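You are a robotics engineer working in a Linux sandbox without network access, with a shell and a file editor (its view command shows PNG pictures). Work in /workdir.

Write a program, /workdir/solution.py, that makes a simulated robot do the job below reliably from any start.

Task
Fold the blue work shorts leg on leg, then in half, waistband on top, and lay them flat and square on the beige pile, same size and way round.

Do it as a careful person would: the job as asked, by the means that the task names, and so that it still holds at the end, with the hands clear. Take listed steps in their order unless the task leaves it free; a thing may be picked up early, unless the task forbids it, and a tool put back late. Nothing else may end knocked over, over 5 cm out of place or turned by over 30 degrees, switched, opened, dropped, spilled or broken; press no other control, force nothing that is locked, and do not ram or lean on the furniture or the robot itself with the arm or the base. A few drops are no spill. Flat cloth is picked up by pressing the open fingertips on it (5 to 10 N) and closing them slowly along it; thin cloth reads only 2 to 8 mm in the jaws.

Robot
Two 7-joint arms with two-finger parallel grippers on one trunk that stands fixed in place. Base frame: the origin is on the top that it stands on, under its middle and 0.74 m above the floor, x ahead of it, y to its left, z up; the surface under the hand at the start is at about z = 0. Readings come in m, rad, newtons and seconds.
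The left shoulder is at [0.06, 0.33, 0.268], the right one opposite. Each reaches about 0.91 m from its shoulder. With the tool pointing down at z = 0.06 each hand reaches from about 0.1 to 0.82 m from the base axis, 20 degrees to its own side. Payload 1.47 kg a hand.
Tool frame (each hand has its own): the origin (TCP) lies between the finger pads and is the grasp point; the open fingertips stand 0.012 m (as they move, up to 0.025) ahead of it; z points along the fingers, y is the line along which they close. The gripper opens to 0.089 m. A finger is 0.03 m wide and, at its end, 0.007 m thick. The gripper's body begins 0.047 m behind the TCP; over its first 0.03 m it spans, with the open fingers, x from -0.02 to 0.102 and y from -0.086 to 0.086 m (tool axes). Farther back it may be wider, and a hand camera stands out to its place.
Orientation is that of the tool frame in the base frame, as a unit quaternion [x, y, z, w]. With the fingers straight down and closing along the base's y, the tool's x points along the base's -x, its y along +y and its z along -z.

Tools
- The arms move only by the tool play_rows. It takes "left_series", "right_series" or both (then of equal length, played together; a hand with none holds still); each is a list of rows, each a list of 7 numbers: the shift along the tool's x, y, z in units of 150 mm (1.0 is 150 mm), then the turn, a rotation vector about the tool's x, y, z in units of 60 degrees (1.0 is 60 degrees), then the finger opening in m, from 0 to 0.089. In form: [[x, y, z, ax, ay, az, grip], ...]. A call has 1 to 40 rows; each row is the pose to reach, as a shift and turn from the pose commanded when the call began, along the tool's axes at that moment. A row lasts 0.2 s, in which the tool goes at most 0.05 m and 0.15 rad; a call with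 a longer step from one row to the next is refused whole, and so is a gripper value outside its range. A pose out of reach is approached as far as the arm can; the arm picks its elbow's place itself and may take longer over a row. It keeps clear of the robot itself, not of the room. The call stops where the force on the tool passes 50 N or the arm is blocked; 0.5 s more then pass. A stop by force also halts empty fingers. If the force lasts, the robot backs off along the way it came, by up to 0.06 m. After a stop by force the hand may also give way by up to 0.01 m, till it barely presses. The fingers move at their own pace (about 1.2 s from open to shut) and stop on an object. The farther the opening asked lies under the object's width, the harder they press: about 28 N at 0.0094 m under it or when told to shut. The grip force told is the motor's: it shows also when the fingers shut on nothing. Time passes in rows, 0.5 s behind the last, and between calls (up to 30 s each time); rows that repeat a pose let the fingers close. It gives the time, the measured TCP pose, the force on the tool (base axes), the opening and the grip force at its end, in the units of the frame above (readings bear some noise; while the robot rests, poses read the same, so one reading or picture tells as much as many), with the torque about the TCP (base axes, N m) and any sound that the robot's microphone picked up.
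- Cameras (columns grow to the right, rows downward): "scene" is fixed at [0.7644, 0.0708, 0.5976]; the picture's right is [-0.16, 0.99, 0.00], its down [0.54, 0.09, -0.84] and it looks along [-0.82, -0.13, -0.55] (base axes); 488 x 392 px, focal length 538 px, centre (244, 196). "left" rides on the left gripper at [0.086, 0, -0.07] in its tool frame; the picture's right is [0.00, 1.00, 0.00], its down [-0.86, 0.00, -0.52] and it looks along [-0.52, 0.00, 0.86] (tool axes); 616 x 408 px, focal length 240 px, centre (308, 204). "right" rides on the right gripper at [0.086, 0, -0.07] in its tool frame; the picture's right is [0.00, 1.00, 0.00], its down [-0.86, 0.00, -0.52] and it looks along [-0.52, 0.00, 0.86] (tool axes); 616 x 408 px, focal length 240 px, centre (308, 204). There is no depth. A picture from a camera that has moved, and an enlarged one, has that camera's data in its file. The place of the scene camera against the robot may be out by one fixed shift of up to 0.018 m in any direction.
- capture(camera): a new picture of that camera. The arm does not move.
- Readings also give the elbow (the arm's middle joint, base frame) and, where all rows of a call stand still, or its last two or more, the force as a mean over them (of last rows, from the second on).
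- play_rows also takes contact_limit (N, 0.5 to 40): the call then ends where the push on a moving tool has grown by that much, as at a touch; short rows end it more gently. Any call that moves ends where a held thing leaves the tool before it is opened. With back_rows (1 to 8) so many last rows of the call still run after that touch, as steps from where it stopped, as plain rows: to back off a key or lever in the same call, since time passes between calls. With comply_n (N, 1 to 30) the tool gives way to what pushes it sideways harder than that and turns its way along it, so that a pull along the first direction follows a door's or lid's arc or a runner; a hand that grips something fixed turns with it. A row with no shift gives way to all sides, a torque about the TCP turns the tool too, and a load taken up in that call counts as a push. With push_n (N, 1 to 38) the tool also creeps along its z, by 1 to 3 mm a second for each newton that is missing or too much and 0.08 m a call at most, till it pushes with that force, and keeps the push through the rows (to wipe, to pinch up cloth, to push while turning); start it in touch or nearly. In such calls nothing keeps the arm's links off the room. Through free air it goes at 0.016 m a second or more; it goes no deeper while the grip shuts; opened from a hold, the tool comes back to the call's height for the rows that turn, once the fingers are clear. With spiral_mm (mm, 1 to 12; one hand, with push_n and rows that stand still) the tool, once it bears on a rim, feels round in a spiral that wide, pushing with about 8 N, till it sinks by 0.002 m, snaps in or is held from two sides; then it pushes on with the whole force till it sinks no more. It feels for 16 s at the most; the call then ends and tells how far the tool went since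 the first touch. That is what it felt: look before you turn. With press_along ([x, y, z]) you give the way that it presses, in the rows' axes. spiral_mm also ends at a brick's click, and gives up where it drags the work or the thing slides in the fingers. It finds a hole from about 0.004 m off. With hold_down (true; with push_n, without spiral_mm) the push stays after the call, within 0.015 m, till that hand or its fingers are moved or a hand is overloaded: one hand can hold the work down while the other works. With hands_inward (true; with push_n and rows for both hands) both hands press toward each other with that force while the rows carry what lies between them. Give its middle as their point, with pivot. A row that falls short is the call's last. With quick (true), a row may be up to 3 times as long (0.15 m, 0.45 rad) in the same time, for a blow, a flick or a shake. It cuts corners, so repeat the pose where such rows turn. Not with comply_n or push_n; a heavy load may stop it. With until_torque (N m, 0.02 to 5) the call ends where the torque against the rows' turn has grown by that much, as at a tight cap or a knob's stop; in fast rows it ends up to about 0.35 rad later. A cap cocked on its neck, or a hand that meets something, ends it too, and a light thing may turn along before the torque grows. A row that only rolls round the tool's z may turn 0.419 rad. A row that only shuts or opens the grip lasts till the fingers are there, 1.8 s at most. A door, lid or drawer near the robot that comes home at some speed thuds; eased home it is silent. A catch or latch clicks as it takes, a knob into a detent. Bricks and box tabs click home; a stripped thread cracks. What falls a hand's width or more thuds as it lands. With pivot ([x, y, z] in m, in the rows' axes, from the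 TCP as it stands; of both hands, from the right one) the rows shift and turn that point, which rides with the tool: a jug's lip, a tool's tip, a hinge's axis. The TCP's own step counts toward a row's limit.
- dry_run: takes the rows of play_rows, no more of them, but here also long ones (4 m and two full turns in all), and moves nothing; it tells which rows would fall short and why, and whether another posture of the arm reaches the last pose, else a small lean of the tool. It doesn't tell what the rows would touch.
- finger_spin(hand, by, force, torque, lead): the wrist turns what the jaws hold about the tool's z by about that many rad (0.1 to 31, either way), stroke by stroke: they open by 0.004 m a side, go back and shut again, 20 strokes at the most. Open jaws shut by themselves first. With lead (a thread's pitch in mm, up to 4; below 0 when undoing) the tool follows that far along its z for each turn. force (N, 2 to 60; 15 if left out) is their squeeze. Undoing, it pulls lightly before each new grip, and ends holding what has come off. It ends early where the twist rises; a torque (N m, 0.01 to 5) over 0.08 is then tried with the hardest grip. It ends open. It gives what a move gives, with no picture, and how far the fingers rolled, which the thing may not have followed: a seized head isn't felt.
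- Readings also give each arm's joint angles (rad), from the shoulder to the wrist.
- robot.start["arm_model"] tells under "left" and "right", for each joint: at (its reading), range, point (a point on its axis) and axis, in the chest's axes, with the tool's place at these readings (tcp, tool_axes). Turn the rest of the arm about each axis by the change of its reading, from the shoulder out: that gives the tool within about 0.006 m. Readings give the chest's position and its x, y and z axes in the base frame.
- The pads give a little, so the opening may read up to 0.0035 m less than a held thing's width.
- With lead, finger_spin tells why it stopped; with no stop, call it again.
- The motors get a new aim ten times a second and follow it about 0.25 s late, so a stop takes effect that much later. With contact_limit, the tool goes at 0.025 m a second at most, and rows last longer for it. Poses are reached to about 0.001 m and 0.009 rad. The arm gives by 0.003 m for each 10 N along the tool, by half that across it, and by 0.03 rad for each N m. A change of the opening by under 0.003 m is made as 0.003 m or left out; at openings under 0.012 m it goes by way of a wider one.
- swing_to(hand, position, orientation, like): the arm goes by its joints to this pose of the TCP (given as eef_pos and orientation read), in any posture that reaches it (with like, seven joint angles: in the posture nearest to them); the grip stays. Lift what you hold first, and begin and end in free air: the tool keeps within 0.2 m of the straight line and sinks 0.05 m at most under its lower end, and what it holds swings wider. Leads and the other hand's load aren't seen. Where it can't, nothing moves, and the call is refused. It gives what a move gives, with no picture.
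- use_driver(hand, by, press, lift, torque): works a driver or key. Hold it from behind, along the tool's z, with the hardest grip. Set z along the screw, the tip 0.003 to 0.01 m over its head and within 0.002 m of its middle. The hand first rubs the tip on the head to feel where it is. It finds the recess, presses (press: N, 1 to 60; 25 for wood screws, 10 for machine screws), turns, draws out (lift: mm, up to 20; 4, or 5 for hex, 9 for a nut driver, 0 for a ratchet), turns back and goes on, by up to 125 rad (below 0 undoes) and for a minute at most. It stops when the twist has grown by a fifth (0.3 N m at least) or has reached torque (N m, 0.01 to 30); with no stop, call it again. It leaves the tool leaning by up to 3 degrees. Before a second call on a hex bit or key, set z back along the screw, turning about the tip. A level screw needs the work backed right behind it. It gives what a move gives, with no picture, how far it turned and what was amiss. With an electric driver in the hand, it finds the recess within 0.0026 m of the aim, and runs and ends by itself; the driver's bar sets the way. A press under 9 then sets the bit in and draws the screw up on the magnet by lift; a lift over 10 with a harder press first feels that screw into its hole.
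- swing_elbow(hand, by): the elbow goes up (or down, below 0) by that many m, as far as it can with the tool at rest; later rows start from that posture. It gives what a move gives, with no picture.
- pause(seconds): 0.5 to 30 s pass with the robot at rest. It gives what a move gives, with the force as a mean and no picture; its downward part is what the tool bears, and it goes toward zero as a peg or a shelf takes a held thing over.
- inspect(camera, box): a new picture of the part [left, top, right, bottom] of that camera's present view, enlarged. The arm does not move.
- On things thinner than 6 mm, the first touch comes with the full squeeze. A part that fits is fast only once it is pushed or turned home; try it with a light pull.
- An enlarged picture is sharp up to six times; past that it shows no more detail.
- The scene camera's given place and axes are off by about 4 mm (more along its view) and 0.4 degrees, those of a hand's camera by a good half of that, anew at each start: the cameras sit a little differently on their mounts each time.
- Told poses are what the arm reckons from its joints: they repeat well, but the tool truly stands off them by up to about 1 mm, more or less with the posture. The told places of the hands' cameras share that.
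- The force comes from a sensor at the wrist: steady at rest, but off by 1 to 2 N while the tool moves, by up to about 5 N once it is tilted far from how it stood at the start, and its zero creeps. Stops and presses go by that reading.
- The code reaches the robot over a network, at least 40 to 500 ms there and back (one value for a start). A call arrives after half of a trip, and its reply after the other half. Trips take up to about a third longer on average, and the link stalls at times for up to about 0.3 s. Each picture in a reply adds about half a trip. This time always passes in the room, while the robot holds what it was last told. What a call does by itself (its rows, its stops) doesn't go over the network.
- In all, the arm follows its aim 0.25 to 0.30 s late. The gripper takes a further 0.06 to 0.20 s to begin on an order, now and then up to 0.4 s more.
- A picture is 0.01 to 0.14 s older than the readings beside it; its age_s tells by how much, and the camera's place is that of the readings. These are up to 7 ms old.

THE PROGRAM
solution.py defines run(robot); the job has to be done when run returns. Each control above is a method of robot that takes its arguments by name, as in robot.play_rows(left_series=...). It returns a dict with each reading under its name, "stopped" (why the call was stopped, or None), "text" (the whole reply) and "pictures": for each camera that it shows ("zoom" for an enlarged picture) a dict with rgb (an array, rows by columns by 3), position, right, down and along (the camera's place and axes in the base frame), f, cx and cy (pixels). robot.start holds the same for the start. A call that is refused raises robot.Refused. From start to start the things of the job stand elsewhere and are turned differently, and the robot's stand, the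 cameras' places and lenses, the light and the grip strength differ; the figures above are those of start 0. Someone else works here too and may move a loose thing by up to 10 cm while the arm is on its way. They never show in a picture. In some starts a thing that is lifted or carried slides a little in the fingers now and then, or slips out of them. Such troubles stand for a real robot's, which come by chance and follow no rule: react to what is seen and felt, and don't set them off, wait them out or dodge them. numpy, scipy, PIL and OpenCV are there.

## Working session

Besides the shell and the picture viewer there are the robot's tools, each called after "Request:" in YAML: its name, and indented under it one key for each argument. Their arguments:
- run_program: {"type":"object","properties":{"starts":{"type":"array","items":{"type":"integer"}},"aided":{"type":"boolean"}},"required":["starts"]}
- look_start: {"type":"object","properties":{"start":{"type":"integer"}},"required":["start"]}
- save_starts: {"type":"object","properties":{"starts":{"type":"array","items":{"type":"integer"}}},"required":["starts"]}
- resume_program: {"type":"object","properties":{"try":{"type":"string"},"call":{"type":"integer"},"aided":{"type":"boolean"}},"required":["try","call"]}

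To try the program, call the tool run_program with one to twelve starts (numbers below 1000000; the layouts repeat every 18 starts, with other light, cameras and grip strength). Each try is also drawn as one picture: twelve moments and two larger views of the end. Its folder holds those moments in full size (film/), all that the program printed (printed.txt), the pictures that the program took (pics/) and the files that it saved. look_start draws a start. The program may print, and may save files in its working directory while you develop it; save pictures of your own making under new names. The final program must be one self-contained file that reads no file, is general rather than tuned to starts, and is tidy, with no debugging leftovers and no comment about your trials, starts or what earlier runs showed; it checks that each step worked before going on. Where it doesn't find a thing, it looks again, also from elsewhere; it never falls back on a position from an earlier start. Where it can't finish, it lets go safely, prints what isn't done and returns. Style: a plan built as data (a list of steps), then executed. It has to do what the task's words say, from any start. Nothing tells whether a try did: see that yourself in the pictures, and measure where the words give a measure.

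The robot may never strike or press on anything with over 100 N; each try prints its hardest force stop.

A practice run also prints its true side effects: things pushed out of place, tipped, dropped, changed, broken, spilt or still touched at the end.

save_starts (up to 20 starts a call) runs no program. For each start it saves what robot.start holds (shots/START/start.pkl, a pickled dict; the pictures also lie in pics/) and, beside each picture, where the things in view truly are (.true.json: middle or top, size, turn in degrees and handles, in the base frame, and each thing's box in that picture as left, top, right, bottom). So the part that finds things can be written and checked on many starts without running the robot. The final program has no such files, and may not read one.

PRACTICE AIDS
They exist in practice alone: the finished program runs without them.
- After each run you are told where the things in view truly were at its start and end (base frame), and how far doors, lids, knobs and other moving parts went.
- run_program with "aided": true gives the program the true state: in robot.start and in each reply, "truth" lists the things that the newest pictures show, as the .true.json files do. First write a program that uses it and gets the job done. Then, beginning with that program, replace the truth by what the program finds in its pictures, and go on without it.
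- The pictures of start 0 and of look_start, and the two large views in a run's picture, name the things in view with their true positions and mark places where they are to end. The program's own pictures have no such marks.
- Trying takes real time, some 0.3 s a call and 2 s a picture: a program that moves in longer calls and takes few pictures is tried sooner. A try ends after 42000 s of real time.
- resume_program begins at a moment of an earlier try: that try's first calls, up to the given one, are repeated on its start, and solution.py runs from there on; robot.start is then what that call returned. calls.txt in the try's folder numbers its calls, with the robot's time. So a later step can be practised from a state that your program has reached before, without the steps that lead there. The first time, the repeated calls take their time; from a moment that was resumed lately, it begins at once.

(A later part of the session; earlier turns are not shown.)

Request:
run_program:
  starts: [21,43,55,76,90,110]
  aided: true

```text
start 21: the program ran to its end; ended at 180 s after 80 calls; force stops 0; side effects: none; picture: runs/011_start21/film.png
truly, at the start (base frame, m): blue work shorts middle [0.342, -0.21, 0.027], its own corners (two of the hem, then the upper outer ends) [[0.296, -0.174, 0.002], [0.308, -0.298, 0.001], [0.302, -0.24, 0.013], [0.253, -0.213, 0.001]], the middle of its top edge [0.323, -0.351, 0.034], 24% lying open; folded beige work shorts middle [0.342, 0.203, 0.024], turned 98.0 degrees; folded beige work shorts middle [0.348, 0.2, 0.008], turned 96.0 degrees
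truly, at the end (base frame, m): blue work shorts middle [0.414, -0.177, 0.002], its own corners (two of the hem, then the upper outer ends) [[0.382, -0.477, 0.005], [0.617, 0.002, -0.102], [0.246, -0.072, 0.011], [0.27, -0.105, 0.023]], the middle of its top edge [0.217, -0.213, 0.017], 56% lying open; folded beige work shorts middle [0.348, 0.2, 0.008], turned 96.0 degrees; folded beige work shorts middle [0.342, 0.203, 0.024], turned 98.0 degrees
Traceback (most recent call last):
  File "/workdir/dev/exp.py", line 12, in run
    try: main(spy)
         ~~~~^^^^^
  File "/workdir/dev/exp.py", line 59, in main
    job.release(HANDS); job.survey()
                        ~~~~~~~~~~^^
  File "/workdir/dev/job.py", line 83, in survey
    rig.swing(hand, goals[hand])
    ~~~~~~~~~^^^^^^^^^^^^^^^^^^^
  File "/workdir/dev/core.py", line 234, in swing
    self.reading = self.robot.swing_to(hand=hand, position=pose[:3].tolist(), like=q.tolist(),
                   ~~~~~~~~~~~~~~~~~~~^^^^^^^^^^^^^^^^^^^^^^^^^^^^^^^^^^^^^^^^^^^^^^^^^^^^^^^^
  File "/workdir/dev/dbg.py", line 19, in call
    r = fn(**kw)
Refused: it found no way there; nothing moved

start 43: the program ran to its end; ended at 260 s after 127 calls; force stops 0; side effects: none; picture: runs/011_start43/film.png
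truly, at the start (base frame, m): blue work shorts middle [0.257, -0.231, 0.027], its own corners (two of the hem, then the upper outer ends) [[0.221, -0.186, 0.001], [0.205, -0.31, 0.001], [0.212, -0.252, 0.013], [0.17, -0.214, 0.001]], the middle of its top edge [0.208, -0.365, 0.033], 24% lying open; folded beige work shorts middle [0.32, 0.16, 0.024], turned 105.0 degrees; folded beige work shorts middle [0.328, 0.153, 0.008], turned 102.0 degrees
truly, at the end (base frame, m): blue work shorts middle [0.372, -0.255, 0.011], its own corners (two of the hem, then the upper outer ends) [[0.566, -0.154, -0.089], [0.543, -0.426, 0.016], [0.197, -0.214, 0.023], [0.19, -0.186, 0.017]], the middle of its top edge [0.205, -0.299, 0.014], 41% lying open; folded beige work shorts middle [0.32, 0.16, 0.024], turned 105.0 degrees; folded beige work shorts middle [0.328, 0.153, 0.008], turned 102.0 degrees

start 55: the program ran to its end; ended at 174 s after 87 calls; force stops 0; side effects: none; picture: runs/011_start55/film.png
truly, at the start (base frame, m): blue work shorts middle [0.359, -0.054, 0.027], its own corners (two of the hem, then the upper outer ends) [[0.335, -0.002, 0.001], [0.289, -0.118, 0.001], [0.31, -0.064, 0.013], [0.279, -0.017, 0.001]], the middle of its top edge [0.278, -0.172, 0.034], 24% lying open; folded beige work shorts middle [0.38, 0.378, 0.024], turned 85.0 degrees; folded beige work shorts middle [0.388, 0.373, 0.008], turned 82.0 degrees
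truly, at the end (base frame, m): blue work shorts middle [0.327, -0.052, 0.007], its own corners (two of the hem, then the upper outer ends) [[0.009, 0.1, 0.022], [0.327, -0.407, 0.01], [0.585, -0.092, 0.009], [0.429, 0.214, 0.009]], the middle of its top edge [0.503, 0.051, 0.006], 72% lying open; folded beige work shorts middle [0.38, 0.386, 0.024], turned 87.0 degrees; folded beige work shorts middle [0.389, 0.384, 0.008], turned 84.0 degrees

start 76: the program ran to its end; ended at 211 s after 86 calls; force stops 0; side effects: none; picture: runs/011_start76/film.png
truly, at the start (base frame, m): blue work shorts middle [0.351, -0.213, 0.027], its own corners (two of the hem, then the upper outer ends) [[0.311, -0.172, 0.002], [0.305, -0.296, 0.001], [0.307, -0.239, 0.013], [0.262, -0.204, 0.001]], the middle of its top edge [0.313, -0.351, 0.034], 24% lying open; folded beige work shorts middle [0.349, 0.238, 0.024], turned 78.0 degrees; folded beige work shorts middle [0.351, 0.228, 0.008], turned 75.0 degrees
truly, at the end (base frame, m): blue work shorts middle [0.337, 0.199, 0.052], its own corners (two of the hem, then the upper outer ends) [[0.409, 0.199, 0.033], [0.21, 0.141, 0.041], [0.312, 0.185, 0.064], [0.231, 0.281, 0.05]], the middle of its top edge [0.213, 0.147, 0.048], 28% lying open; folded beige work shorts middle [0.349, 0.238, 0.024], turned 78.0 degrees; folded beige work shorts middle [0.351, 0.228, 0.008], turned 75.0 degrees

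start 90: the program ran to its end; ended at 237 s after 106 calls; force stops 0; side effects: none; picture: runs/011_start90/film.png
truly, at the start (base frame, m): blue work shorts middle [0.244, -0.018, 0.027], its own corners (two of the hem, then the upper outer ends) [[0.284, -0.059, 0.002], [0.29, 0.065, 0.001], [0.288, 0.008, 0.013], [0.333, -0.027, 0.001]], the middle of its top edge [0.282, 0.12, 0.034], 24% lying open; folded beige work shorts middle [0.309, -0.406, 0.024], turned -91.0 degrees; folded beige work shorts middle [0.301, -0.406, 0.008], turned -94.0 degrees; leaflet middle [0.761, 0.125, 0.133], turned 90.0 degrees
truly, at the end (base frame, m): blue work shorts middle [0.366, -0.322, 0.049], its own corners (two of the hem, then the upper outer ends) [[0.443, -0.412, 0.056], [0.225, -0.151, 0.02], [0.477, -0.37, 0.002], [0.404, -0.416, 0.039]], the middle of its top edge [0.36, -0.326, 0.056], 27% lying open; folded beige work shorts middle [0.309, -0.406, 0.024], turned -91.0 degrees; folded beige work shorts middle [0.301, -0.406, 0.008], turned -94.0 degrees

start 110: the program ran to its end; ended at 111 s after 54 calls; force stops 0; side effects: none; picture: runs/011_start110/film.png
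truly, at the start (base frame, m): blue work shorts middle [0.183, -0.095, 0.027], its own corners (two of the hem, then the upper outer ends) [[0.177, -0.037, 0.002], [0.096, -0.132, 0.001], [0.133, -0.088, 0.013], [0.119, -0.033, 0.001]], the middle of its top edge [0.069, -0.18, 0.033], 24% lying open; folded beige work shorts middle [0.482, 0.339, 0.024], turned 63.0 degrees; folded beige work shorts middle [0.484, 0.324, 0.008], turned 61.0 degrees
truly, at the end (base frame, m): blue work shorts middle [0.356, -0.038, 0.023], its own corners (two of the hem, then the upper outer ends) [[0.34, -0.152, 0.004], [0.354, 0.009, 0.001], [0.424, -0.169, 0.004], [0.312, -0.18, 0.011]], the middle of its top edge [0.456, -0.112, 0.053], 23% lying open; folded beige work shorts middle [0.482, 0.339, 0.024], turned 63.0 degrees; folded beige work shorts middle [0.484, 0.324, 0.008], turned 61.0 degrees
```

```bash
cd /workdir/runs; for s in 21 43 55 76 90 110; do echo "=== $s"; grep -v "^\[[0-9]* t[0-9.]*\]   \." 011_start$s/log.txt | grep -v " pic \| stretch" | cut -c1-200 | head -60; done
```

```text
=== 21
[0 t0.0] == round
[4 t7.6] round [ 0.251 -0.082] [0.698 1.095] [0.344 0.199] [0.995 0.096] 1 [ 0.34 -0.27] {'left': (array([-0.,  1.]), np.float64(0.3850000000000125))}
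[5 t10.9] == pick
[9 t19.4] pinch {'right': (array([ 0.238, -0.086,  0.033]), array(0.009))}
[10 t23.6] == tipA
[17 t33.1] tip1 [ 0.404 -0.248  0.24 ]
[19 t35.8] tip2 [ 0.426 -0.195  0.25 ]
[21 t42.1] took 0.0039
[26 t53.9] == tipB
[30 t59.0] tip1 [ 0.269 -0.189  0.195]
[32 t61.5] tip2 [ 0.289 -0.236  0.2  ]
[34 t70.7] took 0.0036
[34 t70.7] span 0.6353103650972493
[34 t70.7] == wide
[34 t70.7] place (np.float64(0.6831304347826048), (array([ 0.16, -0.24]), array([1., 0.])))
[49 t103.1] held were ['H', 'H'] [np.float64(0.04577020425047702), np.float64(0.022252815637193356)]
[49 t103.1] == waist
[53 t114.8] pinch {'left': (array([ 0.486, -0.072,  0.028]), array(0.003)), 'right': (array([ 0.496, -0.398,  0.03 ]), array(0.004))}
[53 t114.8] place (np.float64(0.4306132170624525), (array([ 0.26, -0.24]), array([1., 0.])))
[66 t142.5] == legs
[69 t151.6] pinch {'right': (array([ 0.266, -0.393,  0.03 ]), array(0.008))}
[74 t162.8] == pile
[77 t174.6] pinch {'right': (array([ 0.233, -0.201,  0.054]), array(0.)), 'left': (array([ 0.267, -0.111,  0.036]), array(0.011))}
[77 t174.6] TROUBLE the pinch caught nothing
[80 t179.2] Traceback (most recent call last):
  File "/workdir/dev/exp.py", line 12, in run
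    try: main(spy)
         ~~~~^^^^^
  File "/workdir/dev/exp.py", line 59, in main
    job.release(HANDS); job.survey()
                        ~~~~~~~~~~^^
  File "/workdir/dev/job.py", line 83, in survey
    rig.swing(hand, goals[hand])
    ~~~~~~~~~^^^^^^^^^^^^^^^^^^^
  File "/workdir/dev/core.py", line 234, in swing
    self.reading = self.robot.swing_to(hand=hand, position=pose[:3].tolist(), like=q.tolist(),
                   ~~~~~~~~~~~~~~~~~~~^^^^^^^^^^^^^^^^^^^^^^^^^^^^^^^^^^^^^^^^^^^^^^^^^^^^^^^^
                                       orientation=Rot.from_matrix(matrix(pose)).as_quat().tolist())
                                       ^^^^^^^^^^^^^^^^^^^^^^^^^^^^^^^^^^^^^^^^^^^^^^^^^^^^^^^^^^^^^
  File "/workdir/dev/dbg.py", line 19, in call
    r = fn(**kw)
           ~~~~~~~~~~~~^^
Refused: it found no way there; nothing moved

=== 43
[0 t0.0] == round
[4 t5.9] round [ 0.199 -0.135] [0.698 1.11 ] [0.325 0.149] [0.976 0.216] 1 [ 0.34 -0.28] {'left': (array([-0.,  1.]), np.float64(0.3400000000000121))}
[5 t8.2] == pick
[9 t15.9] pinch {'right': (array([ 0.322, -0.254,  0.04 ]), array(0.004))}
[10 t19.9] == tipA
[16 t28.9] tip1 [ 0.488 -0.208  0.415]
[18 t31.0] tip2 [ 0.467 -0.173  0.41 ]
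[20 t36.6] took 0.0048
[22 t43.8] == tipB
[26 t47.1] tip1 [ 0.369 -0.245  0.415]
[28 t49.0] tip2 [ 0.324 -0.289  0.38 ]
[30 t53.5] took 0.0
[30 t53.5] TROUBLE the lowest corner was missed
[33 t60.1] == tipA
[37 t64.1] tip1 [ 0.302 -0.235  0.38 ]
[39 t66.1] tip2 [ 0.305 -0.239  0.38 ]
[41 t72.1] took 0.0048
[43 t79.4] == tipB
[48 t85.0] tip1 [ 0.431 -0.231  0.33 ]
[50 t87.6] tip2 [ 0.42  -0.196  0.33 ]
[52 t95.3] took 0.0032
[52 t95.3] span 0.5092392954201395
[52 t95.3] == wide
[52 t95.3] place (np.float64(0.6242608695652062), (array([ 0.14, -0.28]), array([1., 0.])))
[65 t117.7] held were ['H', 'W'] [np.float64(0.022734998760104975), np.float64(0.15405764137864073)]
[65 t117.7] == wide2
[69 t130.3] pinch {'left': (array([ 0.141, -0.026,  0.028]), array(0.004)), 'right': (array([ 0.415, -0.346,  0.031]), array(0.002))}
[71 t134.8] place (np.float64(0.6242608695652062), (array([ 0.14, -0.28]), array([1., 0.])))
[80 t151.4] == waist
[84 t164.8] pinch {'left': (array([ 0.468, -0.222,  0.028]), array(0.004)), 'right': (array([ 0.473, -0.416,  0.03 ]), array(0.006))}
[84 t164.8] place (np.float64(0.34330652874343265), (array([ 0.24, -0.3 ]), array([0.985, 0.174])))
[94 t187.9] == waist2
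[98 t198.4] pinch {'left': (array([ 0.222, -0.175,  0.029]), array(0.004)), 'right': (array([ 0.305, -0.393,  0.029]), array(0.006))}
[98 t198.4] place (np.float64(0.34330652874343265), (array([ 0.24, -0.3 ]), array([0.985, 0.174])))
[109 t222.2] == legs
[112 t235.2] pinch {'right': (array([ 0.27 , -0.442,  0.029]), array(0.006))}
[117 t244.1] == pile
[122 t251.4] TROUBLE stopped in row 1 (left hand): the arm was blocked (hand on the other arm); the commanded pose is now the measured one
=== 55
[0 t0.0] == round
[4 t7.6] round [0.251 0.124] [0.698 1.088] [0.382 0.365] [ 0.991 -0.131] 1 [ 0.34 -0.09] {}
[5 t10.0] == pick
[9 t18.3] pinch {'right': (array([ 0.479, -0.074,  0.031]), array(0.004))}
[10 t22.1] == tipA
[14 t26.3] tip1 [ 0.338 -0.024  0.36 ]
[16 t27.4] tip2 [ 0.344 -0.015  0.36 ]
[18 t32.6] took 0.0068
[20 t39.6] == tipB
[24 t42.9] tip1 [ 0.371 -0.145  0.355]
[26 t44.4] tip2 [ 0.359 -0.192  0.35 ]
[28 t48.2] took 0.0
[28 t48.2] TROUBLE the lowest corner was missed
[30 t53.2] == tipA
[34 t57.1] tip1 [ 0.332 -0.018  0.37 ]
[36 t59.1] tip2 [ 0.369 -0.092  0.37 ]
[38 t64.4] took 0.0065
[40 t71.4] == tipB
[44 t74.7] tip1 [ 0.395 -0.065  0.31 ]
[46 t76.3] tip2 [ 0.363 -0.044  0.325]
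[48 t81.9] took 0.0047
[48 t81.9] span 0.513030457185536
[48 t81.9] == wide
[48 t81.9] place (np.float64(0.4605720457925854), (array([ 0.14, -0.16]), array([0.866, 0.5  ])))
[62 t107.8] held were ['W', 'H'] [np.float64(0.09228215583943733), np.float64(0.009136717419210686)]
[62 t107.8] == wide2
[65 t120.9] pinch {'left': (array([0.362, 0.092, 0.027]), array(0.004)), 'right': (array([ 0.261, -0.371,  0.03 ]), array(0.004))}
[66 t125.3] place (np.float64(0.4605720457925854), (array([ 0.14, -0.16]), array([0.866, 0.5  ])))
[79 t153.4] == waist
[82 t165.4] pinch {'left': (array([0.419, 0.181, 0.028]), array(0.)), 'right': (array([ 0.572, -0.087,  0.028]), array(0.005))}
[82 t165.4] TROUBLE the pinch caught nothing
=== 76
[0 t0.0] == round
[4 t7.2] round [0.251 0.015] [0.698 1.11 ] [0.349 0.232] [ 0.97  -0.242] 1 [ 0.34 -0.22] {'left': (array([-0.,  1.]), np.float64(0.49000000000001337))}
[5 t10.5] == pick
[9 t23.3] pinch {'right': (array([ 0.268, -0.082,  0.031]), array(0.005))}
[10 t27.9] == tipA
[15 t34.4] tip1 [ 0.368 -0.178  0.215]
[17 t37.6] tip2 [ 0.4   -0.117  0.23 ]
[20 t46.0] took 0.004
[25 t58.1] == tipB
[29 t63.0] tip1 [ 0.274 -0.152  0.18 ]
[31 t66.8] tip2 [ 0.305 -0.236  0.195]
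[33 t76.1] took 0.0048
[33 t76.1] span 0.6414811688584474
[33 t76.1] == wide
[33 t76.1] place (np.float64(0.5851657770784069), (array([ 0.14, -0.22]), array([1., 0.])))
[46 t105.8] held were ['H', 'H'] [np.float64(0.052840452302608636), np.float64(0.03414674820086683)]
[46 t105.8] == waist
[50 t116.7] pinch {'left': (array([ 0.461, -0.045,  0.028]), array(0.003)), 'right': (array([ 0.457, -0.385,  0.028]), array(0.003))}
[50 t116.7] place (np.float64(0.43041842454999), (array([ 0.26, -0.24]), array([1., 0.])))
[62 t141.5] == legs
[65 t155.6] pinch {'right': (array([ 0.237, -0.395,  0.03 ]), array(0.004))}
[70 t166.9] == pile
[73 t180.8] pinch {'right': (array([ 0.23 , -0.224,  0.03 ]), array(0.003)), 'left': (array([ 0.266, -0.097,  0.03 ]), array(0.005))}
[86 t209.4] end [{'name': 'blue work shorts', 'centre': [0.337, 0.199, 0.052], 'corners': [[0.539, 0.273, 0.038], [0.264, 0.315, 0.039], [0.149, 0.139, 0.019], [0.356, 0.052, 0.038]], 'top_z': 0.099, 
=== 90
[0 t0.0] == round
[4 t8.0] round [ 0.293 -0.169] [0.69  1.103] [ 0.313 -0.394] [-0.998  0.061] 1 [0.363 0.062] {}
[5 t10.7] == pick
[9 t27.1] pinch {'left': (array([ 0.144, -0.047,  0.032]), array(0.004))}
[10 t31.2] == tipA
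[14 t36.2] tip1 [ 0.395 -0.019  0.375]
[16 t37.6] tip2 [ 0.403 -0.032  0.375]
[18 t43.9] took 0.0057
[20 t51.0] == tipB
[24 t55.3] tip1 [0.366 0.073 0.345]
[26 t58.0] tip2 [0.376 0.086 0.345]
[28 t62.5] took 0.0017
[28 t62.5] span 0.4902345051095446
[28 t62.5] == wide
[28 t62.5] place (np.float64(0.4362286493829778), (array([0.24, 0.12]), array([1., 0.])))
[40 t86.9] held were ['H', 'W'] [np.float64(0.0374001954304366), np.float64(0.0010707453510580489)]
[40 t86.9] == wide2
[43 t94.6] pinch {'left': (array([0.267, 0.309, 0.028]), array(0.01)), 'right': (array([ 0.222, -0.062,  0.042]), array(0.011))}
[44 t99.5] place (np.float64(0.4362286493829778), (array([0.24, 0.12]), array([1., 0.])))
[54 t119.6] == waist
[57 t127.2] pinch {'left': (array([0.489, 0.024, 0.028]), array(0.003)), 'right': (array([ 0.222, -0.131,  0.028]), array(0.005))}
[57 t127.2] place (np.float64(0.5517241379310346), (array([ 0.24, -0.  ]), array([1., 0.])))
[67 t151.7] == waist2
[70 t160.3] pinch {'left': (array([0.266, 0.14 , 0.031]), array(0.008)), 'right': (array([ 0.257, -0.123,  0.046]), array(0.011))}
[70 t160.3] place (np.float64(0.5517241379310346), (array([ 0.24, -0.  ]), array([1., 0.])))
[81 t185.0] == legs
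[84 t191.8] pinch {'left': (array([0.257, 0.149, 0.032]), array(0.006))}
[89 t202.1] == pile
[92 t209.3] pinch {'left': (array([ 0.309, -0.043,  0.036]), array(0.004)), 'right': (array([ 0.26 , -0.14 ,  0.045]), array(0.011))}
[106 t236.3] end [{'name': 'blue work shorts', 'centre': [0.366, -0.322, 0.049], 'corners': [[0.22, -0.145, 0.03], [0.264, -0.425, 0.034], [0.501, -0.376, 0.013], [0.415, -0.202, 0.029]], 'top_z': 0.1
=== 110
[0 t0.0] == round
[4 t8.0] round [0.263 0.114] [0.69  1.088] [0.473 0.327] [ 0.875 -0.485] 1 [ 0.347 -0.01 ] {}
[5 t10.5] == pick
[9 t23.4] pinch {'right': (array([ 0.295, -0.101,  0.032]), array(0.002))}
[10 t27.3] == tipA
[14 t31.6] tip1 [0.373 0.065 0.355]
[16 t33.0] tip2 [0.378 0.072 0.355]
[18 t41.0] took 0.0081
[20 t48.1] == tipB
[24 t52.4] tip1 [0.346 0.031 0.23 ]
[26 t54.4] tip2 [0.351 0.016 0.23 ]
[28 t58.7] took 0.0
[28 t58.7] TROUBLE the lowest corner was missed
[30 t64.8] == tipA
[34 t69.9] tip1 [0.34  0.114 0.195]
[36 t72.8] tip2 [ 0.378 -0.04   0.27 ]
[38 t78.5] took 0.0
[38 t78.5] TROUBLE the lowest corner was missed
[40 t84.1] == tipA
[44 t89.8] tip1 [0.338 0.11  0.2  ]
[46 t92.7] tip2 [ 0.372 -0.045  0.275]
[48 t98.4] took 0.0
[48 t98.4] TROUBLE the lowest corner was missed
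```

```bash
cd /workdir; YR="(-0.7,0.5)" COLS=5 python3 dev/tops.py 011 "t_wide,t_waist,t_legs,t_pile" 0.0032
```

```text
(no output)
```

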